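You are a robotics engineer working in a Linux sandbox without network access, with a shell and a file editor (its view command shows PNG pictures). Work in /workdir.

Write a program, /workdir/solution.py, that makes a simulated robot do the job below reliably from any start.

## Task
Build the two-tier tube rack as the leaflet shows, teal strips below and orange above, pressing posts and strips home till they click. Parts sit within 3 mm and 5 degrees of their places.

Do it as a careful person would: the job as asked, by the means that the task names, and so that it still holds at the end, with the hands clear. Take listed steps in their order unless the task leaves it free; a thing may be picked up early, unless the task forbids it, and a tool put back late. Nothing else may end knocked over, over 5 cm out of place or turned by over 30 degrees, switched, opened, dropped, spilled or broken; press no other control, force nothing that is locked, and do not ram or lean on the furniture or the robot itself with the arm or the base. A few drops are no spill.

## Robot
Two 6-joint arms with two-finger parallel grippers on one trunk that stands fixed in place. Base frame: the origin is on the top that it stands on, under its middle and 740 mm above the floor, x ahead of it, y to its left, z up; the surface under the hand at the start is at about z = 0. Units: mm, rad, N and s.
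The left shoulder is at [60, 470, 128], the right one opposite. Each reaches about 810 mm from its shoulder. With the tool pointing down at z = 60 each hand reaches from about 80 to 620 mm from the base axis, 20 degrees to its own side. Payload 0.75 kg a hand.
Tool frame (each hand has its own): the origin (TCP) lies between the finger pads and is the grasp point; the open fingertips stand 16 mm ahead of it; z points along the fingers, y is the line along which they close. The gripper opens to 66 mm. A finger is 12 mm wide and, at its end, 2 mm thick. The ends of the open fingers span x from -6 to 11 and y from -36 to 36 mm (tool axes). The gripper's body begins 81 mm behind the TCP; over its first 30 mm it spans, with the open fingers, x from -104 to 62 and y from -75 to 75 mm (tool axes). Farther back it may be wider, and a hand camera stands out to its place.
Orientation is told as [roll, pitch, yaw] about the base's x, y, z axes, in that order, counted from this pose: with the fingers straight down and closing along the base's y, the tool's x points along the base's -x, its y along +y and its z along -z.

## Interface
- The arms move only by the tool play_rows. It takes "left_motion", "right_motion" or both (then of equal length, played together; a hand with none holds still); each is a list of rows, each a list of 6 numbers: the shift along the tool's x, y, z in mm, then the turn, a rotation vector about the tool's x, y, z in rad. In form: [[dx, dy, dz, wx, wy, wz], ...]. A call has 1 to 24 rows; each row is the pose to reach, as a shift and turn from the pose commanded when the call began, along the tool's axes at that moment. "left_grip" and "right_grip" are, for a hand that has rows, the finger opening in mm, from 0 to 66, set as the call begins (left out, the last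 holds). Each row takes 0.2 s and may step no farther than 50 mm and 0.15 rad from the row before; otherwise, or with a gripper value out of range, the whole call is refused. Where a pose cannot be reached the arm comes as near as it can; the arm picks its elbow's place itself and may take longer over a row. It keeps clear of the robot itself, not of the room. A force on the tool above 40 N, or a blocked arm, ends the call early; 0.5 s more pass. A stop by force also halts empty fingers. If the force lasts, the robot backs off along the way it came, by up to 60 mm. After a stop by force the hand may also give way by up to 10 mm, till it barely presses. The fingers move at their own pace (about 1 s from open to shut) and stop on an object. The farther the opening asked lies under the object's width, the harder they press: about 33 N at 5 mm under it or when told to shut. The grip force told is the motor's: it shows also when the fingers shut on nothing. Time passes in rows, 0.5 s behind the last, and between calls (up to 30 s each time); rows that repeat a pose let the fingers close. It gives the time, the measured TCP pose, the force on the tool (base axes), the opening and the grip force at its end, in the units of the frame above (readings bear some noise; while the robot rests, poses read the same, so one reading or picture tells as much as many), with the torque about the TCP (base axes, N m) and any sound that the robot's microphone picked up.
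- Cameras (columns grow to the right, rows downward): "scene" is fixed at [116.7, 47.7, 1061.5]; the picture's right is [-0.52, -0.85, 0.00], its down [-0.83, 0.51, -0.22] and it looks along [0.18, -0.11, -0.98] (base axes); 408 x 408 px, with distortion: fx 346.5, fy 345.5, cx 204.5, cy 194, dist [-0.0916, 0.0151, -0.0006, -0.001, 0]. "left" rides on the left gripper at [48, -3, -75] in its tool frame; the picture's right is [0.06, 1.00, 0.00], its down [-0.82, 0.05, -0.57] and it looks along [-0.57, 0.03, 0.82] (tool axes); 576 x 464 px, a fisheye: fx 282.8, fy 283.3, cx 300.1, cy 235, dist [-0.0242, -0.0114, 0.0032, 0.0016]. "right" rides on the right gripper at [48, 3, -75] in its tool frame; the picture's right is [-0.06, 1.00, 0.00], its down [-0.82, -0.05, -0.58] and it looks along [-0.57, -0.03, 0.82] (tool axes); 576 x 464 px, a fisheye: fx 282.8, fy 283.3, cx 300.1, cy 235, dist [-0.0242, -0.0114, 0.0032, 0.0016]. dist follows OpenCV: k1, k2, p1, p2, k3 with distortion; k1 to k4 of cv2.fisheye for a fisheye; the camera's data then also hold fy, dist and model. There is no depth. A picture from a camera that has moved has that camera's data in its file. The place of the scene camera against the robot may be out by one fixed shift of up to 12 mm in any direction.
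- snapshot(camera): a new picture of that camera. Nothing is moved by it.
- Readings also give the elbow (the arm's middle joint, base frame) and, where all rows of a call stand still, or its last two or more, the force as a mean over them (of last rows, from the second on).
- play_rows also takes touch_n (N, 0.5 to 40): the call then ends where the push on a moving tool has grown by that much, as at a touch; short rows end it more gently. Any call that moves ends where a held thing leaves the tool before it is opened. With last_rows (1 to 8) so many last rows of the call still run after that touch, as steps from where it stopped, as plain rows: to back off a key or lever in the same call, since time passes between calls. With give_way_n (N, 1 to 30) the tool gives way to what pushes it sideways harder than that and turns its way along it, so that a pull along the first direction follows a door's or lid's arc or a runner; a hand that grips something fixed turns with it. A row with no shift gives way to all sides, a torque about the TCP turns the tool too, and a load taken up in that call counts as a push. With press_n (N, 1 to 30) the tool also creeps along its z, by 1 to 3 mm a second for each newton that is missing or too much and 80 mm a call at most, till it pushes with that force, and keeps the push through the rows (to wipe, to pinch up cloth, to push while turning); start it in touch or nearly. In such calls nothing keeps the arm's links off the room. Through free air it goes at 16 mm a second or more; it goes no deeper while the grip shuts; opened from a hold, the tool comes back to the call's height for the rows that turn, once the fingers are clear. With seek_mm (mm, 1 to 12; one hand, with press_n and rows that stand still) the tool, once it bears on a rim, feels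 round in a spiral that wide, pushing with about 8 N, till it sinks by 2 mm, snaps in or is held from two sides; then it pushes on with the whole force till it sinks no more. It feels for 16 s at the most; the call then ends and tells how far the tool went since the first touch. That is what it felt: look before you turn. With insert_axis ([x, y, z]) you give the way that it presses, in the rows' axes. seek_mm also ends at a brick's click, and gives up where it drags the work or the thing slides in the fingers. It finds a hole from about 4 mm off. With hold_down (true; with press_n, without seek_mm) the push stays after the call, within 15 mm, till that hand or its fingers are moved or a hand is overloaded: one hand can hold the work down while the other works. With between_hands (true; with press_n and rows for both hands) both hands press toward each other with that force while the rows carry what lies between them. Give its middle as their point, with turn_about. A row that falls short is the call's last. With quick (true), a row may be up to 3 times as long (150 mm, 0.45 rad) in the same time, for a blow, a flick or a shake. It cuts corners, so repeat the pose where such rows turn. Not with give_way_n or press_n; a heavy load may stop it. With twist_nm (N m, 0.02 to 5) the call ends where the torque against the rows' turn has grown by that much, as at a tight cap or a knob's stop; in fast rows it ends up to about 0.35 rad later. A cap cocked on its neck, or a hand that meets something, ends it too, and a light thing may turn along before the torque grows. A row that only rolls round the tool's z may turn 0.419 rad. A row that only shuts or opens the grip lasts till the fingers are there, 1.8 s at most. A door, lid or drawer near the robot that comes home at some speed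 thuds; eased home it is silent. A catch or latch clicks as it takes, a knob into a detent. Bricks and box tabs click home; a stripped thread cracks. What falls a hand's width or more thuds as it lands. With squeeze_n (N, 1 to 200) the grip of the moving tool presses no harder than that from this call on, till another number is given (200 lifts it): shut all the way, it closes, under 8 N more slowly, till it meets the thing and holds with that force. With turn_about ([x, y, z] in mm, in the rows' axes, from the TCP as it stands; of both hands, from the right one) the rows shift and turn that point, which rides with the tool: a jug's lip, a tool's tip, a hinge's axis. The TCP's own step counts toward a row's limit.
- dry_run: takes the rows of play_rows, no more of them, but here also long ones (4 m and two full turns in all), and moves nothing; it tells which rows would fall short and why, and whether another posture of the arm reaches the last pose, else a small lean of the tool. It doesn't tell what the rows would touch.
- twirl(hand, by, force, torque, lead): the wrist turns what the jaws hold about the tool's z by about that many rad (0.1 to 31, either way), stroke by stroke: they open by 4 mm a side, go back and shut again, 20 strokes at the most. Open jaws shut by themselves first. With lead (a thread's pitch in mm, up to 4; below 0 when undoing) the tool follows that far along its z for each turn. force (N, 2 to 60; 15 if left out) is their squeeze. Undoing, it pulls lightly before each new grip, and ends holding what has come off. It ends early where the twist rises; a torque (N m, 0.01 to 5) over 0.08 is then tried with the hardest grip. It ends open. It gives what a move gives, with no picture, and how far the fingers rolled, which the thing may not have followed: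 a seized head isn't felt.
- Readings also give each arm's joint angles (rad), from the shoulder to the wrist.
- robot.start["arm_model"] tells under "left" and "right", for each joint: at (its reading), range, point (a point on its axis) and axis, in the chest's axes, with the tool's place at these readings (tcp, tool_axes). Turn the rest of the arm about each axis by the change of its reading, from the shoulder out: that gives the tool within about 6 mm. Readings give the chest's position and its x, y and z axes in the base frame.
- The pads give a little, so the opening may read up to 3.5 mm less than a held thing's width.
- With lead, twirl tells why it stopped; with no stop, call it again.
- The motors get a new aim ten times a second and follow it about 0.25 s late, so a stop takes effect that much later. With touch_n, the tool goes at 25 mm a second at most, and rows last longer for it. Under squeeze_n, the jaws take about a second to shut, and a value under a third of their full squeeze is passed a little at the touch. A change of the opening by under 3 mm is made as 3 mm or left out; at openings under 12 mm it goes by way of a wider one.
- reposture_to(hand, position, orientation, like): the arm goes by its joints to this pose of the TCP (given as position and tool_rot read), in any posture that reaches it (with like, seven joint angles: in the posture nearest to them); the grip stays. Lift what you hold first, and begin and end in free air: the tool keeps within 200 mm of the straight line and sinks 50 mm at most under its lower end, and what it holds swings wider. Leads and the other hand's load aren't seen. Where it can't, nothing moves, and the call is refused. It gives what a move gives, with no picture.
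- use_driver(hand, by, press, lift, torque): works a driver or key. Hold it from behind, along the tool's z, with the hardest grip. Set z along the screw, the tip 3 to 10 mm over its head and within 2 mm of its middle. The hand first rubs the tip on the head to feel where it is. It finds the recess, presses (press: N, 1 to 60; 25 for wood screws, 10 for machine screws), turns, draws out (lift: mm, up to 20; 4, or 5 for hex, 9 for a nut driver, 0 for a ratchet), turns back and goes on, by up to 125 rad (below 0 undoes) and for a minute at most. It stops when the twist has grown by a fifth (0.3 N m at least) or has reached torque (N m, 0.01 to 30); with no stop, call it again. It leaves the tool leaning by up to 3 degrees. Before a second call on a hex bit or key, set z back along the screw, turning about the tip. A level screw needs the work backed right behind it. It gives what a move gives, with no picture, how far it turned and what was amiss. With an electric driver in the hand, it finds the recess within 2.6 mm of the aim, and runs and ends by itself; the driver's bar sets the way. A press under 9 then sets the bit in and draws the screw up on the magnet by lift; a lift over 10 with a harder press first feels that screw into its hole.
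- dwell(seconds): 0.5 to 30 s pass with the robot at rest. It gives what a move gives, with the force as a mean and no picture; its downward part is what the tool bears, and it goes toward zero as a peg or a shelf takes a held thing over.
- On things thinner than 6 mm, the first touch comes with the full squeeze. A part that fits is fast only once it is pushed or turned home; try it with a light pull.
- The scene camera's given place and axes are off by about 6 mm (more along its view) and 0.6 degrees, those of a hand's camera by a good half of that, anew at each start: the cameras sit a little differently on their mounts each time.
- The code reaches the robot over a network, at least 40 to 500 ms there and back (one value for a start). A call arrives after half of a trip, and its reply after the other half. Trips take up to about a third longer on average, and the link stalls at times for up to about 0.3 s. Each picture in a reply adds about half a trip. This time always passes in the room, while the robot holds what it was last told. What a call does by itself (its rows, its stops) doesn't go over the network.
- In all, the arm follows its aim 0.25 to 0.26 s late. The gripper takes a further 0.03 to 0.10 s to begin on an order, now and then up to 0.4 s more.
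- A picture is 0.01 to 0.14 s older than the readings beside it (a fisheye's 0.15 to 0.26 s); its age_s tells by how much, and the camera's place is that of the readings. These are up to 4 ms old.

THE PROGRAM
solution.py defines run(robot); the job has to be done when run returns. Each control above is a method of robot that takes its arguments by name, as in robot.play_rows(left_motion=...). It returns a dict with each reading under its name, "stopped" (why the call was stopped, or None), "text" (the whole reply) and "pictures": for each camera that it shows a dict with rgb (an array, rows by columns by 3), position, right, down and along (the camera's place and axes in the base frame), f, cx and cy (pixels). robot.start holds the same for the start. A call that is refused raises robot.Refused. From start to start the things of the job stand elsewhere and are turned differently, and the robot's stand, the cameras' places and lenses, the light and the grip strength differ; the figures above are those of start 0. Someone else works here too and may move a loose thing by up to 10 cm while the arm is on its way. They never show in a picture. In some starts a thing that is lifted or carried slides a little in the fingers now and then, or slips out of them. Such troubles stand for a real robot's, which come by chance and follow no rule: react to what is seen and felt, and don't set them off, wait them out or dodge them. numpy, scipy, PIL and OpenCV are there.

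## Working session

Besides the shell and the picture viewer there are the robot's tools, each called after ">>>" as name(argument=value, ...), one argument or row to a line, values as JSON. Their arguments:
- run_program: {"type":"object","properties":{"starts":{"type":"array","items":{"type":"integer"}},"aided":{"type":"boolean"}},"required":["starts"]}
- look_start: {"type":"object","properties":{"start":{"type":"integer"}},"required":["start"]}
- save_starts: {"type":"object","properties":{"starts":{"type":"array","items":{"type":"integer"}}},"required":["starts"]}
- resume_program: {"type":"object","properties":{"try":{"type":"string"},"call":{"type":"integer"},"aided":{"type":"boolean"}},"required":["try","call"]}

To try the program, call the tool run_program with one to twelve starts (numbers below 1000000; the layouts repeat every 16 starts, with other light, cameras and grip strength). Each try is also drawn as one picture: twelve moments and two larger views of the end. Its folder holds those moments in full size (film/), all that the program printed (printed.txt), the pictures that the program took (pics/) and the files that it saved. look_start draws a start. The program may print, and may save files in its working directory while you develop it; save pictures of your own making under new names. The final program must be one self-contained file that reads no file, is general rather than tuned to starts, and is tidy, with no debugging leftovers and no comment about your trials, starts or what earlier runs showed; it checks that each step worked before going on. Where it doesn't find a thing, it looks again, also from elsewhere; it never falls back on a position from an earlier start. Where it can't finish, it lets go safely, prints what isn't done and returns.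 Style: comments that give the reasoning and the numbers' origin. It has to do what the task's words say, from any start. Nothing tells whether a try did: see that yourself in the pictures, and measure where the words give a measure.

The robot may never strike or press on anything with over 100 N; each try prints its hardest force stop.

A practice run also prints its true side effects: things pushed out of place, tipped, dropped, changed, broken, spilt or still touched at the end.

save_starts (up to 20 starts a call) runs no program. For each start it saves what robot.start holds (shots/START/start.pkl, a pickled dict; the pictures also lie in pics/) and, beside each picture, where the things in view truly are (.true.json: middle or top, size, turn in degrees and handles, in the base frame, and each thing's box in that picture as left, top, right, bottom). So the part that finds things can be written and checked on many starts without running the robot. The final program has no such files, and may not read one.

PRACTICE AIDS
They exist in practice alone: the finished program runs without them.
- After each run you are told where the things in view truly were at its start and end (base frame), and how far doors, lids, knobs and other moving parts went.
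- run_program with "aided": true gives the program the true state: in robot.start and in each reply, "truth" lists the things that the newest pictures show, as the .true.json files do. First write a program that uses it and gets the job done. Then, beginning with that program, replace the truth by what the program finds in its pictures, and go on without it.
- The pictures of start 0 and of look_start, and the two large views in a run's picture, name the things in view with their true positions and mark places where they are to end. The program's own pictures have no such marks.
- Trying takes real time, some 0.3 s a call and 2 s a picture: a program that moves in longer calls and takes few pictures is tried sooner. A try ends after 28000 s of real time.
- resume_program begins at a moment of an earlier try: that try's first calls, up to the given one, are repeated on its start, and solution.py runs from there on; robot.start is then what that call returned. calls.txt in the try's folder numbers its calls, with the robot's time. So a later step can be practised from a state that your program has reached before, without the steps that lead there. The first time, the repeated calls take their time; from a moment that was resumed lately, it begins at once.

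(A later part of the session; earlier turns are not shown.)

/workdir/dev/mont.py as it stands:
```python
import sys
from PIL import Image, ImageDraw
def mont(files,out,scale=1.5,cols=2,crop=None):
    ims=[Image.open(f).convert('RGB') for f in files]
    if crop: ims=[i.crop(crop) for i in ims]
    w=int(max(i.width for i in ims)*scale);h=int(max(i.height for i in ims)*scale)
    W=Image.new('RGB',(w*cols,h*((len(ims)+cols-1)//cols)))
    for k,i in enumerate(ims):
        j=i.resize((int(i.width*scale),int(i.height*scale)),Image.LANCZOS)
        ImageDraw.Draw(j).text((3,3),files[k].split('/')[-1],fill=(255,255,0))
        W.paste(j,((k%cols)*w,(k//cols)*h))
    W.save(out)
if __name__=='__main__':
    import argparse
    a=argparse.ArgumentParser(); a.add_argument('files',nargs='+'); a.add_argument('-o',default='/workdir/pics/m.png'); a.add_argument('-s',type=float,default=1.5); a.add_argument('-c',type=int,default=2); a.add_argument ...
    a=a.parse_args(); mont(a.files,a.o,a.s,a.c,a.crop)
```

View /workdir/pics/m.png

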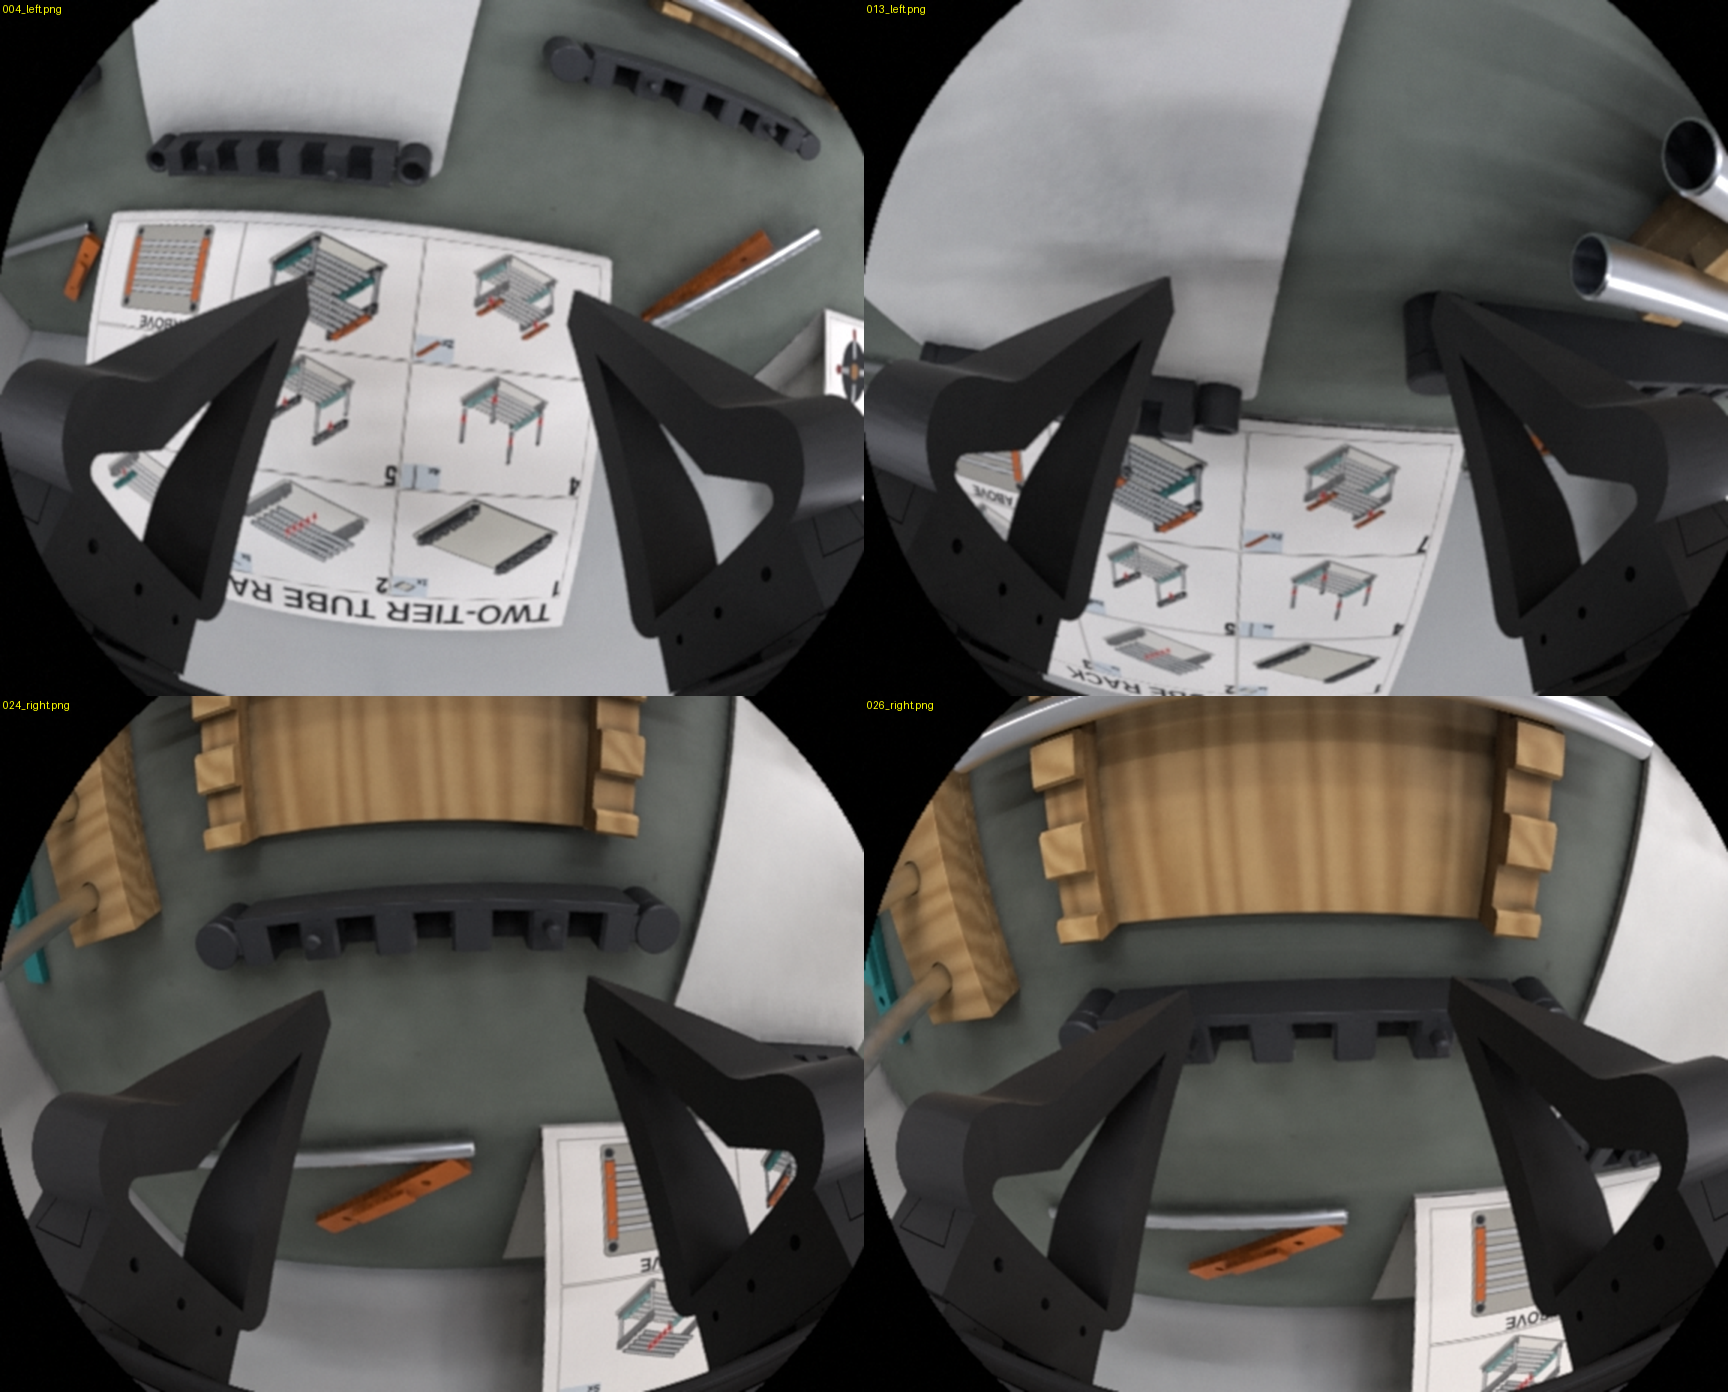

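View /workdir/pics/m2.png

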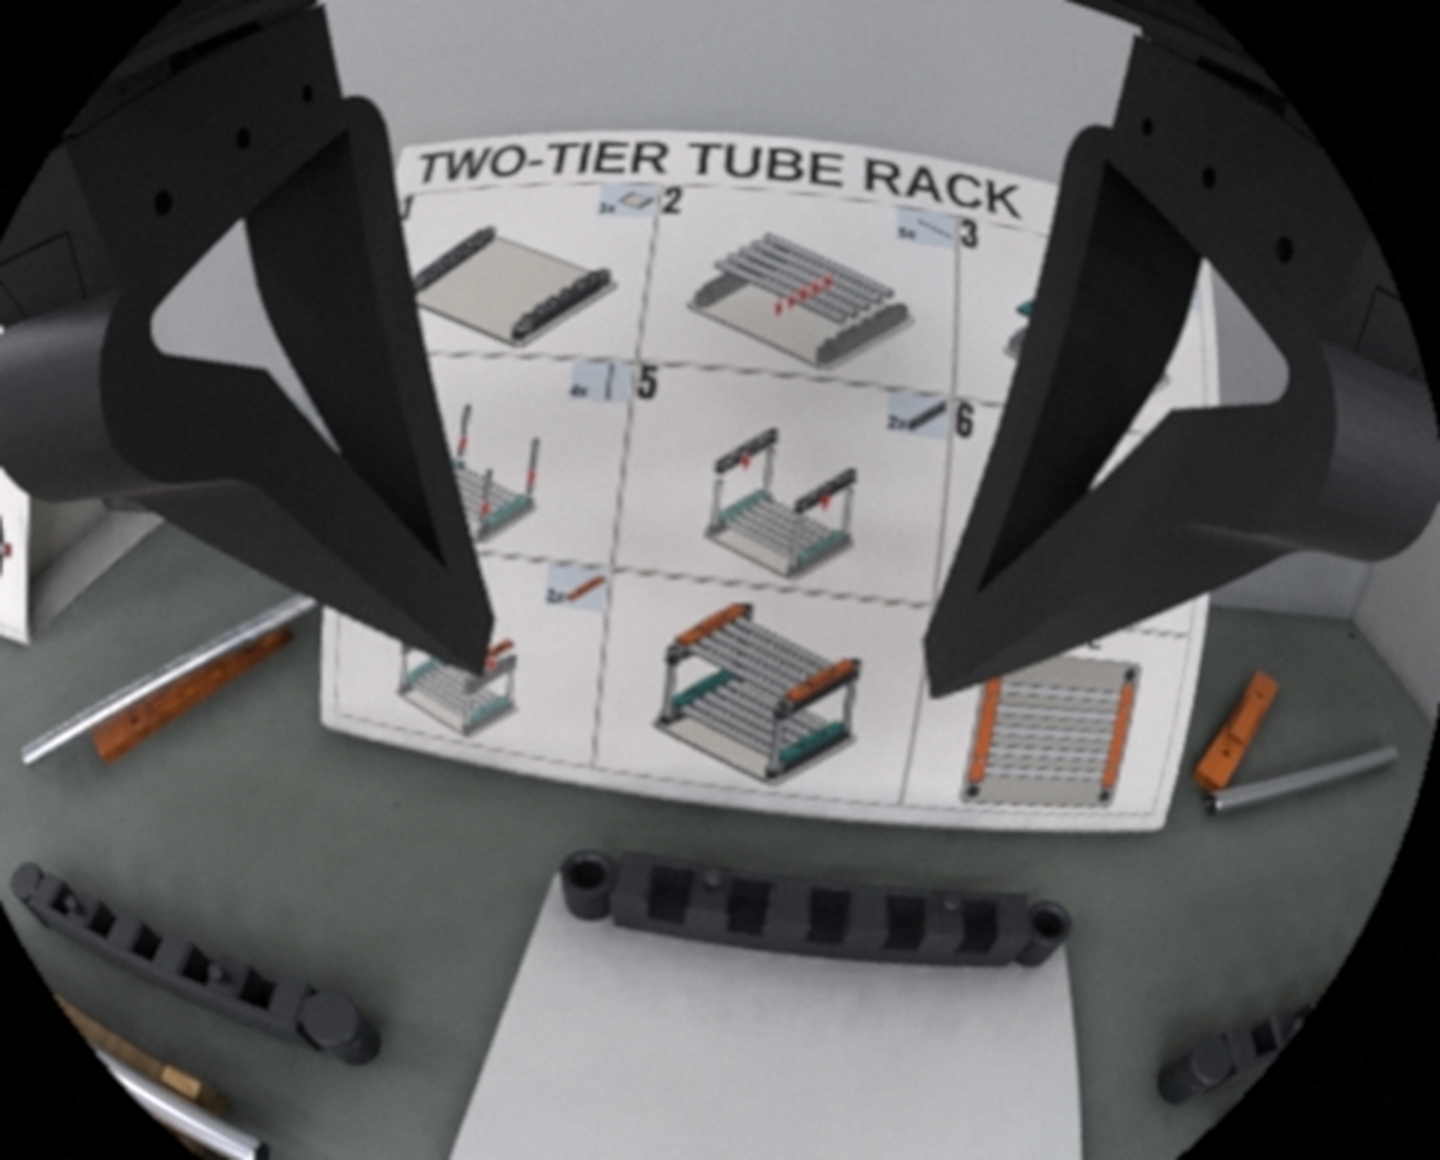

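```bash
cd /workdir
cat > dev/kin.py <<'E'
import numpy as np
from scipy.spatial.transform import Rotation as Rot
R0=np.diag([-1.,1.,-1.])
def rpy2R(r): return Rot.from_euler('xyz',r).as_matrix()@R0
def rx(a): c,s=np.cos(a),np.sin(a); return np.array([[1,0,0],[0,c,-s],[0,s,c]])
def ry(a): c,s=np.cos(a),np.sin(a); return np.array([[c,0,s],[0,1,0],[-s,0,c]])
def rz(a): c,s=np.cos(a),np.sin(a); return np.array([[c,-s,0],[s,c,0],[0,0,1]])
L1,L2,L3=305.9,300.,199.8
T=np.array([[0,0,1.],[0,1,0],[-1,0,0]])
# canonical joints: q0 about +z, q1 lean of upper arm from vertical, q2 elbow bend from straight, q3 roll, q4 pitch, q5 roll
def fk(S,q):
    R=rz(q[0])@ry(q[1]); e=S+R[:,2]*L1
    R=R@ry(q[2]); w=e+R[:,2]*L2
    R=R@rz(q[3])@ry(q[4])@rz(q[5])
    return w+R[:,2]*L3,R
def ik(S,p,R):
    w=p-R[:,2]*L3-S; r=np.hypot(w[0],w[1]); d=np.linalg.norm(w)
    q0=np.arctan2(w[1],w[0]); c=(d*d-L1*L1-L2*L2)/(2*L1*L2)
    if abs(c)>1: return None
    q2=np.arccos(c); q1=np.arctan2(r,w[2])-np.arctan2(L2*np.sin(q2),L1+L2*np.cos(q2))
    M=(rz(q0)@ry(q1+q2)).T@R
    q4=np.arccos(np.clip(M[2,2],-1,1)); q3=np.arctan2(M[1,2],M[0,2]); q5=np.arctan2(M[2,1],-M[2,0])
    return np.array([q0,q1,q2,q3,q4,q5])
E
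python3 - <<'E'
import sys; sys.path.insert(0,'/workdir/dev')
from kin import *
import pickle
np.set_printoptions(precision=4,suppress=True,linewidth=150)
for s in range(16):
    d=pickle.load(open(f'/workdir/shots/{s}/start.pkl','rb'))
    for side in ['left','right']:
        m=d['arm_model'][side]; P=np.array(m['point']); 
        S=P[1]+[0,0,128]
        q=ik(S,np.array(d[side+'_position']),rpy2R(d[side+'_tool_rot']))
        j=np.array(m['at'])[[0,1,3,4,5,6]]
        c=d['pictures'][side]; R=rpy2R(d[side+'_tool_rot'])
        if s<4: print(s,side,d['chest position'],S,q,j,np.linalg.norm(P[3]-P[1]).round(1),np.linalg.norm(P[5]-P[3]).round(1),np.linalg.norm(m['tcp']-P[5]).round(1))
        print('   cam',R.T@(c['position']-d[side+'_position']),R.T@c['along'],c['f'],c['cx'],c['cy'],c['rgb'].shape)
    c=d['pictures']['scene']; print('  scene',c['position'],c['f'],c['rgb'].shape,c['model'])
E
```

```text
0 left [0.2, -0.1, 127.9] [ 60. 470. 128.] [-1.1045  0.787   0.5582 -0.0002  1.8201 -1.0954] [1.1044 0.5894 0.7575 0.0009 1.8183 1.0955] 305.9 300.0 199.8
   cam [ 47.3866  -2.3586 -74.3492] [-0.5736  0.0351  0.8184] 282.8 300.1 235.0 (464, 576, 3)
0 right [0.2, -0.1, 127.9] [  60. -470.  128.] [ 0.663   0.1518  1.2323 -0.0003  1.7767  0.6609] [ 0.6622 -0.0436  1.428   0.0007  1.7766  0.6592] 305.8 300.0 199.7
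   cam [ 47.1136   2.9989 -74.443 ] [-0.5732 -0.0332  0.8188] 282.8 300.1 235.0 (464, 576, 3)
  scene [ 116.7   47.7 1061.5] 346.5 (408, 408, 3) radial
1 left [-0.0, 0.0, 128.2] [ 60. 470. 128.] [-0.9667  0.8024  0.5366 -0.0006  1.8263 -0.9597] [0.9666 0.6098 0.7264 0.0012 1.83   0.958 ] 305.9 300.0 199.8
   cam [ 48.2204  -2.5155 -74.4935] [-0.5739  0.0328  0.8182] 282.8 300.1 235.0 (464, 576, 3)
1 right [-0.0, 0.0, 128.2] [  60. -470.  128.] [0.5592 0.0651 1.3945 0.0025 1.6994 0.5544] [ 0.5583 -0.1313  1.5909  0.0028  1.7003  0.5527] 305.8 300.0 199.7
   cam [ 48.0833   3.0119 -74.6632] [-0.5739 -0.036   0.8181] 282.8 300.1 235.0 (464, 576, 3)
  scene [-341.6  800.2 1477.5] 516.0 (408, 408, 3) radial
2 left [-0.0, -0.1, 128.0] [ 60. 470. 128.] [-0.9782  0.8863  0.3856 -0.      1.8927 -0.9711] [0.9779 0.6917 0.5793 0.0014 1.8939 0.9692] 305.8 300.0 199.8
   cam [ 47.6461  -2.3129 -74.4443] [-0.5743  0.0332  0.8179] 282.8 300.1 235.0 (464, 576, 3)
2 right [-0.0, -0.1, 128.0] [  60. -470.  128.] [ 0.2403  0.2537  1.2503 -0.0018  1.6597  0.2391] [ 0.2398  0.0564  1.4481 -0.001   1.6589  0.2372] 305.9 300.0 199.7
   cam [ 47.8652   3.2267 -74.2357] [-0.5752 -0.0338  0.8173] 282.8 300.1 235.0 (464, 576, 3)
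  scene [-176.9   88.2 1432.2] 467.4 (408, 408, 3) radial
3 left [0.0, 0.0, 128.0] [ 60. 470. 128.] [ 0.0047  0.1276  1.4341 -0.0019  1.598   0.0066] [-0.0049 -0.0681  1.63    0.0024  1.5987 -0.0073] 305.9 300.0 199.7
   cam [ 47.6413  -3.4415 -74.4478] [-0.5739  0.0341  0.8182] 282.8 300.1 235.0 (464, 576, 3)
3 right [0.0, 0.0, 128.0] [  60. -470.  128.] [0.2011 0.2767 1.2331 0.0013 1.653  0.2011] [0.2012 0.0803 1.4292 0.0012 1.6535 0.2007] 305.9 300.0 199.7
   cam [ 47.8773   2.3762 -74.6186] [-0.5743 -0.0348  0.8178] 282.8 300.1 235.0 (464, 576, 3)
  scene [  87.3   36.6 1137.4] 313.5 (408, 408, 3) radial
   cam [ 49.0314  -2.3305 -74.042 ] [-0.5741  0.0347  0.818 ] 282.8 300.1 235.0 (464, 576, 3)
   cam [ 48.444    2.9716 -74.7518] [-0.5728 -0.0342  0.8189] 282.8 300.1 235.0 (464, 576, 3)
  scene [ -72.   360.7 1454.7] 456.2 (408, 408, 3) radial
   cam [ 47.4079  -3.4577 -74.4227] [-0.5723  0.0347  0.8193] 282.8 300.1 235.0 (464, 576, 3)
   cam [ 47.6364   2.4905 -74.6757] [-0.5722 -0.0345  0.8193] 282.8 300.1 235.0 (464, 576, 3)
  scene [ -96.1   -3.5 1084.1] 336.6 (408, 408, 3) radial
   cam [ 47.542   -3.4025 -74.4328] [-0.5742  0.0351  0.818 ] 282.8 300.1 235.0 (464, 576, 3)
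   cam [ 47.8178   2.8202 -74.52  ] [-0.5742 -0.0349  0.818 ] 282.8 300.1 235.0 (464, 576, 3)
  scene [  82.5  -48.  1150.9] 344.4 (408, 408, 3) radial
   cam [ 47.6116  -3.4663 -74.4168] [-0.5728  0.036   0.8189] 282.8 300.1 235.0 (464, 576, 3)
   cam [ 47.6648   2.4132 -74.7253] [-0.5734 -0.0323  0.8186] 282.8 300.1 235.0 (464, 576, 3)
  scene [ 116.1   58.5 1107.4] 335.3 (408, 408, 3) radial
   cam [ 47.7328  -3.382  -74.6033] [-0.5734  0.0338  0.8185] 282.8 300.1 235.0 (464, 576, 3)
   cam [ 48.015    2.4693 -74.6134] [-0.5725 -0.0336  0.8192] 282.8 300.1 235.0 (464, 576, 3)
  scene [-118.7  488.3  832. ] 349.1 (408, 408, 3) radial
   cam [ 48.458   -2.2751 -73.9879] [-0.5755  0.0364  0.8171] 282.8 300.1 235.0 (464, 576, 3)
   cam [ 47.8352   3.0149 -74.5812] [-0.5763 -0.0319  0.8165] 282.8 300.1 235.0 (464, 576, 3)
  scene [ 117.1 -243.9 1051.2] 343.1 (408, 408, 3) radial
   cam [ 47.4137  -3.537  -74.3957] [-0.5739  0.0341  0.8183] 282.8 300.1 235.0 (464, 576, 3)
   cam [ 48.1292   2.6002 -74.2846] [-0.5755 -0.035   0.8171] 282.8 300.1 235.0 (464, 576, 3)
  scene [ -28.2 -126.6 1433.9] 458.3 (408, 408, 3) radial
   cam [ 47.015   -3.2578 -74.6184] [-0.5747  0.0343  0.8176] 282.8 300.1 235.0 (464, 576, 3)
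   cam [ 47.6877   2.4204 -74.4777] [-0.5762 -0.034   0.8166] 282.8 300.1 235.0 (464, 576, 3)
  scene [   2.4  -19.6 1418.6] 436.2 (408, 408, 3) radial
   cam [ 47.4148  -2.5005 -74.6045] [-0.5735  0.034   0.8185] 282.8 300.1 235.0 (464, 576, 3)
   cam [ 47.5304   3.2924 -74.4868] [-0.5732 -0.0351  0.8186] 282.8 300.1 235.0 (464, 576, 3)
  scene [ 110.8  125.8 1104.9] 308.1 (408, 408, 3) radial
   cam [ 48.5935  -2.3741 -74.3362] [-0.5736  0.0339  0.8184] 282.8 300.1 235.0 (464, 576, 3)
   cam [ 48.4901   3.2243 -74.5555] [-0.5736 -0.0337  0.8184] 282.8 300.1 235.0 (464, 576, 3)
  scene [163.1 633.3 846.4] 349.8 (408, 408, 3) radial
   cam [ 47.5149  -3.3102 -74.5184] [-0.5741  0.0352  0.8181] 282.8 300.1 235.0 (464, 576, 3)
   cam [ 47.6377   2.4756 -74.2863] [-0.5746 -0.0339  0.8177] 282.8 300.1 235.0 (464, 576, 3)
  scene [-144.1  -24.8 1377.6] 460.7 (408, 408, 3) radial
   cam [ 47.3115  -3.1345 -74.521 ] [-0.5725  0.0342  0.8191] 282.8 300.1 235.0 (464, 576, 3)
   cam [ 47.3921   2.7213 -74.5788] [-0.5732 -0.0334  0.8187] 282.8 300.1 235.0 (464, 576, 3)
  scene [ 103.3 -191.3 1208.2] 327.8 (408, 408, 3) radial
```

```bash
cd /workdir; cat > dev/basic.py <<'E'
import time, pickle
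SH={'left':np.array([60.,470,128]),'right':np.array([60.,-470,128])}
def R2rpy(R): return Rot.from_matrix(R@R0).as_euler('xyz')
class Arm:
    def __init__(s,robot,side):
        s.robot=robot; s.side=side; s.last=robot.start; s.S=SH[side]; s.sync()
    def meas(s,r=None):
        r=r or s.last
        return np.array(r[s.side+'_position'],float), rpy2R(r[s.side+'_tool_rot'])
    def qm(s): return ik(s.S,*s.meas())
    def qc(s): return ik(s.S,s.p,s.R)
    def sync(s): s.p,s.R=s.meas()
    def rows(s,poses,grip=None,**kw):
        rows=[list(map(float,np.r_[s.R.T@(p-s.p),Rot.from_matrix(s.R.T@R).as_rotvec()])) for p,R in poses]
        a={s.side+'_motion':rows}
        if grip is not None: a[s.side+'_grip']=grip
        r=s.robot.play_rows(**a,**kw); s.last=r
        s.p,s.R=poses[-1]
        if r['stopped']: print('STOP',r['stopped']); s.sync()
        if 'out of reach' in r['text']: print('REACH',r['text'][-400:])
        return r
    def goq(s,q,hold=0,**kw):
        q0=s.qc(); p,R=fk(s.S,q)
        n=1
        while True:
            P=[fk(s.S,q0+(q-q0)*i/n) for i in range(n+1)]
            if all(np.linalg.norm(a[0]-b[0])<45 and Rot.from_matrix(a[1].T@b[1]).magnitude()<0.14 for a,b in zip(P,P[1:])): break
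            n+=1
        P=P[1:]+[P[-1]]*hold
        for i in range(0,len(P),24): r=s.rows(P[i:i+24],**kw)
        return r
    def go(s,p,R,**kw):
        q=ik(s.S,np.array(p,float),R)
        assert q is not None and q[2]>0.15,('unreachable',p)
        return s.goq(q,**kw)
E
cat dev/kin.py dev/basic.py > solution.py; cat >> solution.py <<'E'
def run(robot):
    A=Arm(robot,'right'); log=[]
    r=robot.reposture_to(hand='right',position=[400,-200,200],orientation=[0,0,0]); print(r['text']); A.last=r
    A.p=np.array([400.,-200,200]); A.R=rpy2R([0,0,0])
    q0=A.qc()
    for k in list(range(1,9))+list(range(7,-9,-1))+list(range(-7,1)):
        q=q0+k*0.004
        r=A.goq(q); log.append((q,A.qm(),r['clock'],r['right_ft_force']))
    for d in [0.5,2,5]:
        r=robot.dwell(seconds=d); A.last=r; log.append((q,A.qm(),r['clock'],r['right_ft_force']))
    # decaying dither
    rng=np.random.default_rng(0)
    for t in range(8):
        q=q0+rng.normal(size=6)*0.03
        r=A.goq(q); log.append((q,A.qm(),r['clock'],r['right_ft_force']))
        P=[fk(A.S,q+a) for a in [0.03,0.03,-0.024,-0.024,0.019,0.019,-0.015,-0.015,0.012,0.012,-0.009,-0.009,0.006,0.006,-0.003,0]]
        r=A.rows(P); log.append((q,A.qm(),r['clock'],r['right_ft_force']))
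    pickle.dump(log,open('log.pkl','wb'))
E
```

```text
(no output)
```

>>> run_program(
  starts=[0,1],
)

```text
start 0: the program crashed; ended at 36 s after 38 calls; force stops 0; side effects: none; picture: runs/003_start0/film.png
truly, at the start (base frame, mm): white rack base middle [405.0, -16.0, 20.0], turned 175.0 degrees; long bright tube middle [161.0, 139.0, 6.0], turned -90.0 degrees; long bright tube middle [580.0, 317.0, 20.0], turned 147.0 degrees; long bright tube middle [313.0, 252.0, 22.0], turned -89.0 degrees; long bright tube middle [344.0, 252.0, 22.0], turned -89.0 degrees; long bright tube middle [375.0, 253.0, 22.0], turned -89.0 degrees; long bright tube middle [254.0, -261.0, 22.0], turned -92.0 degrees; long bright tube middle [285.0, -262.0, 22.0], turned -92.0 degrees; long bright tube middle [316.0, -263.0, 22.0], turned -92.0 degrees; long bright tube middle [585.0, -353.0, 6.0], turned -84.0 degrees; long bright tube middle [151.0, -215.0, 6.0], turned -97.0 degrees; black side rail middle [431.0, 222.0, 17.0], turned 3.0 degrees; black side rail middle [430.0, -260.0, 17.0], turned 0.0 degrees; short bright post middle [256.0, -415.0, 71.0], turned 91.0 degrees; short bright post middle [302.0, -415.0, 71.0], turned 91.0 degrees; short bright post middle [347.0, -414.0, 71.0], turned 91.0 degrees
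truly, at the end (base frame, mm): white rack base middle [405.0, -16.0, 20.0], turned 175.0 degrees; long bright tube middle [161.0, 139.0, 6.0], turned -90.0 degrees; long bright tube middle [580.0, 317.0, 20.0], turned 147.0 degrees; long bright tube middle [313.0, 252.0, 22.0], turned -89.0 degrees; long bright tube middle [344.0, 252.0, 22.0], turned -89.0 degrees; long bright tube middle [375.0, 253.0, 22.0], turned -89.0 degrees; long bright tube middle [254.0, -261.0, 22.0], turned -92.0 degrees; long bright tube middle [285.0, -262.0, 22.0], turned -92.0 degrees; long bright tube middle [316.0, -263.0, 22.0], turned -92.0 degrees; long bright tube middle [585.0, -353.0, 6.0], turned -84.0 degrees; long bright tube middle [151.0, -215.0, 6.0], turned -97.0 degrees; black side rail middle [431.0, 222.0, 17.0], turned 3.0 degrees; black side rail middle [430.0, -260.0, 17.0], turned 0.0 degrees; short bright post middle [256.0, -415.0, 71.0], turned 91.0 degrees; short bright post middle [302.0, -415.0, 71.0], turned 91.0 degrees; short bright post middle [347.0, -414.0, 71.0], turned 91.0 degrees
clock: 1.1
left_position: [287.2, 18.9, 209.3]
left_tool_rot: [0.017, 0.009, -0.008]
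left_ft_force: [5.1, -11.8, 6.3]
left_torque: [0.13, 0.07, 0.01]
left_grip_width: 66.0
left_grip_force: 0.1
left_joint angles: [1.105, 0.59, 0.0, 0.764, 0.0, 1.808, 1.096]
left_elbow: [157.1, 277.1, 343.9]
right_position: [397.4, -203.8, 192.5]
right_tool_rot: [-0.016, 0.021, 0.002]
right_ft_force: [-7.7, -5.2, -3.4]
right_torque: [-0.01, 0.13, 0.08]
right_grip_width: 66.0
right_grip_force: 0.1
right_joint angles: [0.668, 0.262, 0.0, 1.342, 0.0, 1.564, 0.665]
right_elbow: [165.9, -386.0, 402.0]
chest position: [0.2, -0.1, 127.9]
chest axes: [[1.0, 0.0, 0.0], [0.0, 1.0, 0.0], [0.0, 0.0, 1.0]]
Traceback (most recent call last):
  File "solution.py", line 75, in run
    r=A.rows(P); log.append((q,A.qm(),r['clock'],r['right_ft_force']))
  File "solution.py", line 40, in rows
    r=s.robot.play_rows(**a,**kw); s.last=r
Refused: row 3 steps farther than a row can; nothing moved

start 1: the program crashed; ended at 38 s after 38 calls; force stops 0; side effects: none; picture: runs/003_start1/film.png
truly, at the start (base frame, mm): white rack base middle [401.0, 17.0, 20.0], turned -92.0 degrees; long bright tube middle [247.0, 319.0, 22.0], turned -90.0 degrees; long bright tube middle [278.0, 319.0, 22.0], turned -90.0 degrees; long bright tube middle [149.0, 206.0, 6.0], turned 113.0 degrees; long bright tube middle [340.0, 319.0, 22.0], turned -90.0 degrees; long bright tube middle [371.0, 319.0, 22.0], turned -90.0 degrees; long bright tube middle [157.0, -16.0, 6.0], turned -40.0 degrees; long bright tube middle [185.0, -384.0, 6.0], turned -84.0 degrees; long bright tube middle [259.0, -239.0, 6.0], turned 94.0 degrees; long bright tube middle [380.0, -278.0, 22.0], turned -85.0 degrees; long bright tube middle [411.0, -275.0, 22.0], turned -85.0 degrees; black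 side rail middle [430.0, 286.0, 17.0], turned 3.0 degrees; black side rail middle [610.0, -269.0, 17.0], turned -89.0 degrees; short bright post middle [299.0, -493.0, 71.0], turned 115.0 degrees; short bright post middle [341.0, -474.0, 71.0], turned 115.0 degrees; short bright post middle [382.0, -454.0, 71.0], turned 115.0 degrees
truly, at the end (base frame, mm): white rack base middle [401.0, 17.0, 20.0], turned -92.0 degrees; long bright tube middle [247.0, 319.0, 22.0], turned -90.0 degrees; long bright tube middle [278.0, 319.0, 22.0], turned -90.0 degrees; long bright tube middle [149.0, 206.0, 6.0], turned 113.0 degrees; long bright tube middle [340.0, 319.0, 22.0], turned -90.0 degrees; long bright tube middle [371.0, 319.0, 22.0], turned -90.0 degrees; long bright tube middle [157.0, -16.0, 6.0], turned -40.0 degrees; long bright tube middle [185.0, -384.0, 6.0], turned -84.0 degrees; long bright tube middle [259.0, -239.0, 6.0], turned 94.0 degrees; long bright tube middle [380.0, -278.0, 22.0], turned -85.0 degrees; long bright tube middle [411.0, -275.0, 22.0], turned -85.0 degrees; black side rail middle [430.0, 286.0, 17.0], turned 3.0 degrees; black side rail middle [610.0, -269.0, 17.0], turned -89.0 degrees; short bright post middle [299.0, -493.0, 71.0], turned 115.0 degrees; short bright post middle [341.0, -474.0, 71.0], turned 115.0 degrees; short bright post middle [382.0, -454.0, 71.0], turned 115.0 degrees
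clock: 1.2
left_position: [348.1, 52.7, 209.8]
left_tool_rot: [0.021, 0.014, -0.007]
left_ft_force: [-1.7, 2.2, -1.4]
left_torque: [-0.03, -0.02, -0.05]
left_grip_width: 66.0
left_grip_force: 0.1
left_joint angles: [0.967, 0.609, 0.0, 0.726, 0.0, 1.831, 0.958]
left_elbow: [184.9, 288.0, 340.1]
right_position: [396.8, -203.7, 191.4]
right_tool_rot: [-0.016, 0.024, 0.005]
right_ft_force: [-8.7, -7.3, -4.4]
right_torque: [-0.08, 0.06, 0.11]
right_grip_width: 66.0
right_grip_force: 0.1
right_joint angles: [0.667, 0.262, 0.0, 1.346, 0.003, 1.562, 0.661]
right_elbow: [166.1, -386.0, 402.0]
chest position: [-0.0, 0.0, 128.2]
chest axes: [[1.0, 0.0, 0.0], [0.0, 1.0, 0.0], [0.0, 0.0, 1.0]]
Traceback (most recent call last):
  File "solution.py", line 75, in run
    r=A.rows(P); log.append((q,A.qm(),r['clock'],r['right_ft_force']))
  File "solution.py", line 40, in rows
    r=s.robot.play_rows(**a,**kw); s.last=r
Refused: row 3 steps farther than a row can; nothing moved
```

```bash
cd /workdir; sed -i 's/for a in \[0.03,0.03,-0.024,-0.024,0.019,0.019,-0.015,-0.015,0.012,0.012,-0.009,-0.009,0.006,0.006,-0.003,0\]/for a in [0.015,0.025,0,-0.02,-0.02,0,0.016,0.016,-0.013,-0.013,0.01,0.01,-0.007,-0.007,0.005,0.005,-0.003,0]/; s/; print(r\[.text.\]); A.last=r/; A.last=r/' solution.py; cat > dev/an1.py <<'E'
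import pickle,sys,numpy as np
np.set_printoptions(precision=1,suppress=True,linewidth=150)
L=pickle.load(open(sys.argv[1],'rb'))
q0=L[0][0]-0.004
for i,(q,m,t,f) in enumerate(L):
    if i<35: print('%6.1f'%((q-q0)[0]*1e3),(m-q0)*1e3,t,f)
    else: print('err',(m-q)*1e3,t,f)
E
```

```text
(no output)
```

>>> run_program(
  starts=[0],
  aided=true,
)

```text
start 0: the program ran to its end; ended at 75 s after 52 calls; force stops 0; side effects: none; picture: runs/004_start0/film.png
truly, at the start (base frame, mm): white rack base middle [405.0, -16.0, 20.0], turned 175.0 degrees; long bright tube middle [161.0, 139.0, 6.0], turned -90.0 degrees; long bright tube middle [580.0, 317.0, 20.0], turned 147.0 degrees; long bright tube middle [313.0, 252.0, 22.0], turned -89.0 degrees; long bright tube middle [344.0, 252.0, 22.0], turned -89.0 degrees; long bright tube middle [375.0, 253.0, 22.0], turned -89.0 degrees; long bright tube middle [254.0, -261.0, 22.0], turned -92.0 degrees; long bright tube middle [285.0, -262.0, 22.0], turned -92.0 degrees; long bright tube middle [316.0, -263.0, 22.0], turned -92.0 degrees; long bright tube middle [585.0, -353.0, 6.0], turned -84.0 degrees; long bright tube middle [151.0, -215.0, 6.0], turned -97.0 degrees; black side rail middle [431.0, 222.0, 17.0], turned 3.0 degrees; black side rail middle [430.0, -260.0, 17.0], turned 0.0 degrees; short bright post middle [256.0, -415.0, 71.0], turned 91.0 degrees; short bright post middle [302.0, -415.0, 71.0], turned 91.0 degrees; short bright post middle [347.0, -414.0, 71.0], turned 91.0 degrees
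truly, at the end (base frame, mm): white rack base middle [405.0, -16.0, 20.0], turned 175.0 degrees; long bright tube middle [161.0, 139.0, 6.0], turned -90.0 degrees; long bright tube middle [580.0, 317.0, 20.0], turned 147.0 degrees; long bright tube middle [313.0, 252.0, 22.0], turned -89.0 degrees; long bright tube middle [344.0, 252.0, 22.0], turned -89.0 degrees; long bright tube middle [375.0, 253.0, 22.0], turned -89.0 degrees; long bright tube middle [254.0, -261.0, 22.0], turned -92.0 degrees; long bright tube middle [285.0, -262.0, 22.0], turned -92.0 degrees; long bright tube middle [316.0, -263.0, 22.0], turned -92.0 degrees; long bright tube middle [585.0, -353.0, 6.0], turned -84.0 degrees; long bright tube middle [151.0, -215.0, 6.0], turned -97.0 degrees; black side rail middle [431.0, 222.0, 17.0], turned 3.0 degrees; black side rail middle [430.0, -260.0, 17.0], turned 0.0 degrees; short bright post middle [256.0, -415.0, 71.0], turned 91.0 degrees; short bright post middle [302.0, -415.0, 71.0], turned 91.0 degrees; short bright post middle [347.0, -414.0, 71.0], turned 91.0 degrees
```

```bash
cd /workdir; python3 dev/an1.py $(ls -d runs/*_start0 | tail -1)/log.pkl
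```

```text
   4.0 [-2.6 10.  18.4  5.1  0.7 -4.9] 1.9 [-5.2, -5.0, -1.2]
   8.0 [ 3.8 14.5 17.7  7.3  4.2  1.3] 2.7 [-2.5, -3.5, 0.3]
  12.0 [ 7.5 22.1 18.6  8.2 15.7  6.6] 3.5 [-6.1, -6.4, -2.0]
  16.0 [10.2 26.3 17.7 11.9 18.4  9.1] 4.2 [-1.0, -1.8, 0.3]
  20.0 [13.9 25.5 25.4 14.7 15.9 14.6] 5.0 [2.1, 0.1, 3.0]
  24.0 [16.4 25.4 30.4 22.5 20.2 17.7] 5.8 [1.2, -1.2, 2.8]
  28.0 [19.6 35.1 29.1 28.9 26.4 24.1] 6.6 [-0.1, -0.7, 2.1]
  32.0 [24.6 39.7 31.9 29.9 28.8 28.6] 7.3 [-0.1, -1.3, 1.1]
  28.0 [25.3 42.5 32.7 28.  30.7 29.1] 8.1 [-2.9, -2.0, 0.3]
  24.0 [25.9 43.2 31.7 27.5 30.3 29.6] 8.9 [-4.3, -3.1, -2.8]
  20.0 [24.7 43.2 30.2 21.1 22.2 22. ] 9.7 [0.1, 0.1, -1.3]
  16.0 [21.3 42.9 30.2 17.1 16.5 18.9] 10.4 [0.5, 0.9, -2.0]
  12.0 [14.6 43.6 21.2 16.3 18.6 10.6] 11.2 [-1.1, 1.7, -2.3]
   8.0 [13.  37.7 22.1  9.9  1.6  8.8] 12.0 [4.9, 5.3, 0.0]
   4.0 [ 8.4 33.6 21.   9.4  3.3  5.3] 12.8 [2.7, 2.3, -3.5]
   0.0 [ 6.5 28.9 20.3  5.7 -3.7  3.8] 13.6 [1.9, 1.9, -3.8]
  -4.0 [ 2.3 22.1 19.6 -1.  -9.  -1.9] 14.3 [0.5, 2.0, -2.8]
  -8.0 [ -0.7  19.7  16.2  -6.3 -13.1  -5.6] 15.1 [-0.2, 1.4, -3.5]
 -12.0 [ -3.6  17.9   6.7 -10.8 -12.4  -7.3] 15.9 [0.3, 1.9, -4.7]
 -16.0 [ -8.   15.3  -1.1 -16.2 -15.5 -10.6] 16.6 [-0.6, 1.3, -3.2]
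 -20.0 [-11.8  10.4  -2.3 -20.  -19.3 -14.3] 17.4 [0.6, 0.8, -3.8]
 -24.0 [-17.8   7.1  -6.  -22.8 -22.8 -20.2] 18.2 [0.9, 2.1, -3.8]
 -28.0 [-22.1   5.1 -14.  -25.6 -26.8 -26.7] 19.0 [0.2, 0.9, -4.5]
 -32.0 [-26.9  -3.2 -15.  -26.2 -32.1 -31.7] 19.8 [1.2, 1.9, -3.0]
 -28.0 [-26.6  -3.4 -15.3 -29.3 -31.9 -26.3] 20.5 [7.2, 4.7, 0.9]
 -24.0 [-26.4  -3.2 -16.9 -23.1 -23.9 -26.3] 21.3 [1.4, 0.4, -0.8]
 -20.0 [-24.1  -4.5 -14.8 -20.9 -20.  -24. ] 22.1 [1.4, 0.3, -0.3]
 -16.0 [-20.3  -3.7 -15.5 -19.3 -12.6 -18.3] 22.8 [0.4, -1.0, 1.4]
 -12.0 [-14.8  -4.4 -11.  -17.4 -10.3 -11.7] 23.6 [3.0, 1.2, 2.5]
  -8.0 [-13.7  -1.8  -6.4  -9.8  -4.5  -8.7] 24.4 [-0.7, -1.9, 1.1]
  -4.0 [-7.8  4.6 -5.3 -9.8 -0.5 -7.7] 25.2 [0.9, 0.0, 2.5]
   0.0 [-7.1  6.6  2.1  0.4 -0.1 -4.1] 25.9 [-1.3, -2.1, 1.0]
   0.0 [-6.3 11.   1.8 -0.4  2.8 -2.3] 27.0 [-2.9, -2.8, 0.3]
   0.0 [-5.7 12.2  0.7  0.   4.9 -2.8] 29.6 [-3.4, -2.5, -0.9]
   0.0 [-4.2 12.7  0.7 -1.5  5.7 -1.2] 35.1 [-1.8, -2.8, 0.1]
err [-4.5 15.5 -2.8  0.4  7.  -7.8] 35.9 [4.0, 1.8, 3.3]
err [ 0.9 11.3 21.1 -1.5  0.5  0.6] 40.1 [-6.3, -4.2, -3.5]
err [-6.9  2.9 24.4  9.1  0.9  4.1] 40.9 [-8.2, -6.8, -2.2]
err [-1.4 18.3  9.9 -1.2  1.5 -1.8] 45.0 [2.3, 1.9, 0.4]
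err [-3.2 27.2 17.5 -2.2  3.8 -5.9] 46.1 [-0.1, 0.8, -4.7]
err [-0.6 17.8  2.2  1.3  5.6  0.2] 50.3 [-2.5, -1.4, -0.5]
err [-3.4  4.5 -4.  -6.6  9.3 -4.4] 51.3 [1.8, 0.2, 2.4]
err [ 1.8 15.5  5.5  0.9  0.7  2.1] 55.5 [2.7, 2.2, 1.2]
err [-10.5  21.5  25.6   7.3  -2.6   3.7] 56.2 [3.1, 1.7, -3.8]
err [-0.1 18.8  3.  -0.3  6.8 -4. ] 60.4 [-1.0, 0.3, -0.5]
err [ 1.  28.5 -0.3 -4.6  0.5 -5.2] 61.2 [8.3, 6.9, 1.9]
err [-0.7 20.2  4.7 -0.2  2.7 -3.9] 65.4 [3.8, 1.7, 0.3]
err [ -7.5  18.4 -12.5  -6.8  16.5  -8.5] 66.1 [2.2, 1.3, 1.4]
err [ 1.3 13.6  6.1 -0.2 -0.7  2.5] 70.3 [1.0, 1.0, 0.2]
err [-4.5  3.2 18.8  2.1 -4.1 -9. ] 71.1 [-6.7, -7.1, -3.8]
err [ 6.4 13.5  9.8 -2.   3.6  4.5] 75.3 [-1.1, -0.6, -2.1]
```

```bash
cd /workdir; ls -l --time-style=full-iso runs/003_start0 runs/003_start1 runs/004_start0 | grep -v total; ls dev
```

```text
runs/003_start0:
-rw-r--r-- 1 agent agent    710 1970-01-01 00:00:00.000000000 +0000 calls.txt
drwxr-xr-x 2 agent agent   4096 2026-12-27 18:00:57.525761397 +0000 film
-rw-r--r-- 1 agent agent 897429 1970-01-01 00:00:00.000000000 +0000 film.png
drwxr-xr-x 2 agent agent   4096 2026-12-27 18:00:25.104434884 +0000 pics
-rw-r--r-- 1 agent agent   1380 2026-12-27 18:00:50.786331783 +0000 printed.txt
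-rw-r--r-- 1 agent agent   3635 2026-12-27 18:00:24.743582995 +0000 solution.py

runs/003_start1:
-rw-r--r-- 1 agent agent    711 1970-01-01 00:00:00.000000000 +0000 calls.txt
drwxr-xr-x 2 agent agent   4096 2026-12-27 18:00:54.581761289 +0000 film
-rw-r--r-- 1 agent agent 842843 1970-01-01 00:00:00.000000000 +0000 film.png
drwxr-xr-x 2 agent agent   4096 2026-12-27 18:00:20.192912036 +0000 pics
-rw-r--r-- 1 agent agent   1386 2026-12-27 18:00:46.281148231 +0000 printed.txt
-rw-r--r-- 1 agent agent   3635 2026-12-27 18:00:19.820283769 +0000 solution.py

runs/004_start0:
-rw-r--r-- 1 agent agent    1010 1970-01-01 00:00:00.000000000 +0000 calls.txt
drwxr-xr-x 2 agent agent    4096 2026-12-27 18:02:30.825764807 +0000 film
-rw-r--r-- 1 agent agent 1019612 1970-01-01 00:00:00.000000000 +0000 film.png
-rw-r--r-- 1 agent agent    9468 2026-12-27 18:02:22.248829261 +0000 log.pkl
drwxr-xr-x 2 agent agent    4096 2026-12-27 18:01:32.089153511 +0000 pics
-rw-r--r-- 1 agent agent       0 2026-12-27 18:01:32.072625822 +0000 printed.txt
-rw-r--r-- 1 agent agent    3619 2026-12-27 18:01:31.727894933 +0000 solution.py
an1.py
basic.py
kin.py
mont.py
```

```bash
cd /workdir
cat >> dev/basic.py <<'E'
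def tool(az,tilt,roll=0):
    return rz(az)@ry(-tilt)@rx(roll)@R0
def view(A,tgt,dist,R,log,hold=3,ang=-0.17):
    d=R@np.array([np.sin(ang),0,np.cos(ang)])
    p=np.array(tgt,float)-d*dist-R@np.array([48,0,-75.])
    q=ik(A.S,p+[0,0,6],R)
    if q is None or q[2]<0.2 or q[4]>2.1 or abs(q[3])>2.5 or abs(q[5])>2.9: print('skip',tgt,p.round(),q); return
    low=min((p+R@np.array(v))[2] for v in [(0,36,16),(0,-36,16),(62,75,-81),(62,-75,-81),(-104,75,-81),(-104,-75,-81)])
    if low<52: print('low',tgt,low); return
    A.goq(q,hold=hold)
    r=A.robot.snapshot(camera=A.side)
    log.append(dict(side=A.side,pic=r['pictures'][A.side],q=A.qm(),qc=A.qc(),tgt=tgt,truth=r.get('truth')))
E
cat dev/kin.py dev/basic.py > solution.py; cat >> solution.py <<'E'
def run(robot):
    A=Arm(robot,'right'); B=Arm(robot,'left'); log=[]
    B.go([330,380,250],tool(0,0))
    A.go([300,-200,220],tool(0,0))
    D=np.radians
    # whole base
    for az,t,ro in [(0,10,0),(45,15,0),(90,20,0),(90,35,0),(45,30,20)]:
        view(A,[277,22,20],300,tool(D(az),D(t),D(ro)),log)
    # near rail
    for y in [-65,-20,22,70]:
        for az,t,ro,d in [(0,-10,0,150),(0,-35,10,150),(0,25,10,150),(90,15,0,150),(90,40,0,150)]:
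            view(A,[172,y,35],d,tool(D(az),D(t),D(ro)),log)
    A.go([300,-100,170],tool(D(45),D(20)))
    # far rail
    for y in [-65,-20,22]:
        for az,t,ro,d in [(0,10,20,140),(0,40,20,140),(90,35,0,140)]:
            view(A,[382,y,35],d,tool(D(az),D(t),D(ro)),log)
    # loose rail
    for tg in [[437,-81,30],[460,-38,30]]:
        for az,t,ro,d in [(-27,10,25,140),(-27,35,25,140),(63,35,0,140),(63,45,20,140),(63,45,-20,140)]:
            view(A,tg,d,tool(D(az),D(t),D(ro)),log)
    # teal strip
    A.go([300,-140,170],tool(D(45),D(0)))
    for tg in [[290,-130,10]]:
        for az,t,ro,d in [(0,0,0,160),(0,30,0,160),(90,0,0,160),(90,35,0,160),(90,-30,0,160)]:
            view(A,tg,d,tool(D(az),D(t),D(ro)),log)
    pickle.dump(log,open('log.pkl','wb'))
E
```

```text
(no output)
```

>>> run_program(
  starts=[10],
  aided=true,
)

```text
start 10: the program ran to its end; ended at 153 s after 102 calls; force stops 0; side effects: none; picture: runs/005_start10/film.png
truly, at the start (base frame, mm): white rack base middle [277.0, 22.0, 20.0], turned -1.0 degrees; long bright tube middle [206.0, 300.0, 22.0], turned -93.0 degrees; long bright tube middle [237.0, 299.0, 22.0], turned -93.0 degrees; long bright tube middle [268.0, 297.0, 22.0], turned -93.0 degrees; long bright tube middle [469.0, 249.0, 6.0], turned 87.0 degrees; long bright tube middle [330.0, 294.0, 22.0], turned -93.0 degrees; long bright tube middle [293.0, -272.0, 22.0], turned -100.0 degrees; long bright tube middle [212.0, -207.0, 6.0], turned 33.0 degrees; long bright tube middle [354.0, -283.0, 22.0], turned -100.0 degrees; long bright tube middle [574.0, -392.0, 12.0], turned 86.0 degrees; long bright tube middle [474.0, -410.0, 6.0], turned 90.0 degrees; black side rail middle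 [382.0, 307.0, 17.0], turned -3.0 degrees; black side rail middle [477.0, -3.0, 17.0], turned 153.0 degrees; short bright post middle [197.0, -466.0, 71.0], turned 87.0 degrees; short bright post middle [243.0, -468.0, 71.0], turned 87.0 degrees; short bright post middle [289.0, -471.0, 71.0], turned 87.0 degrees
truly, at the end (base frame, mm): white rack base middle [277.0, 22.0, 20.0], turned -1.0 degrees; long bright tube middle [206.0, 300.0, 22.0], turned -93.0 degrees; long bright tube middle [237.0, 299.0, 22.0], turned -93.0 degrees; long bright tube middle [268.0, 297.0, 22.0], turned -93.0 degrees; long bright tube middle [469.0, 249.0, 6.0], turned 87.0 degrees; long bright tube middle [330.0, 294.0, 22.0], turned -93.0 degrees; long bright tube middle [293.0, -272.0, 22.0], turned -100.0 degrees; long bright tube middle [212.0, -207.0, 6.0], turned 33.0 degrees; long bright tube middle [354.0, -283.0, 22.0], turned -100.0 degrees; long bright tube middle [574.0, -392.0, 12.0], turned 86.0 degrees; long bright tube middle [474.0, -410.0, 6.0], turned 90.0 degrees; black side rail middle [382.0, 307.0, 17.0], turned -3.0 degrees; black side rail middle [478.0, -2.0, 17.0], turned 153.0 degrees; short bright post middle [197.0, -466.0, 71.0], turned 87.0 degrees; short bright post middle [243.0, -468.0, 71.0], turned 87.0 degrees; short bright post middle [289.0, -471.0, 71.0], turned 87.0 degrees
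```

```bash
cd /workdir; cut -c1-60 runs/005_start10/printed.txt; ls runs/005_start10/pics/*_right.png | wc -l; python3 dev/mont.py $(ls runs/005_start10/pics/*_right.png | tail -n +2) -s 0.42 -c 7
```

```text
50
```

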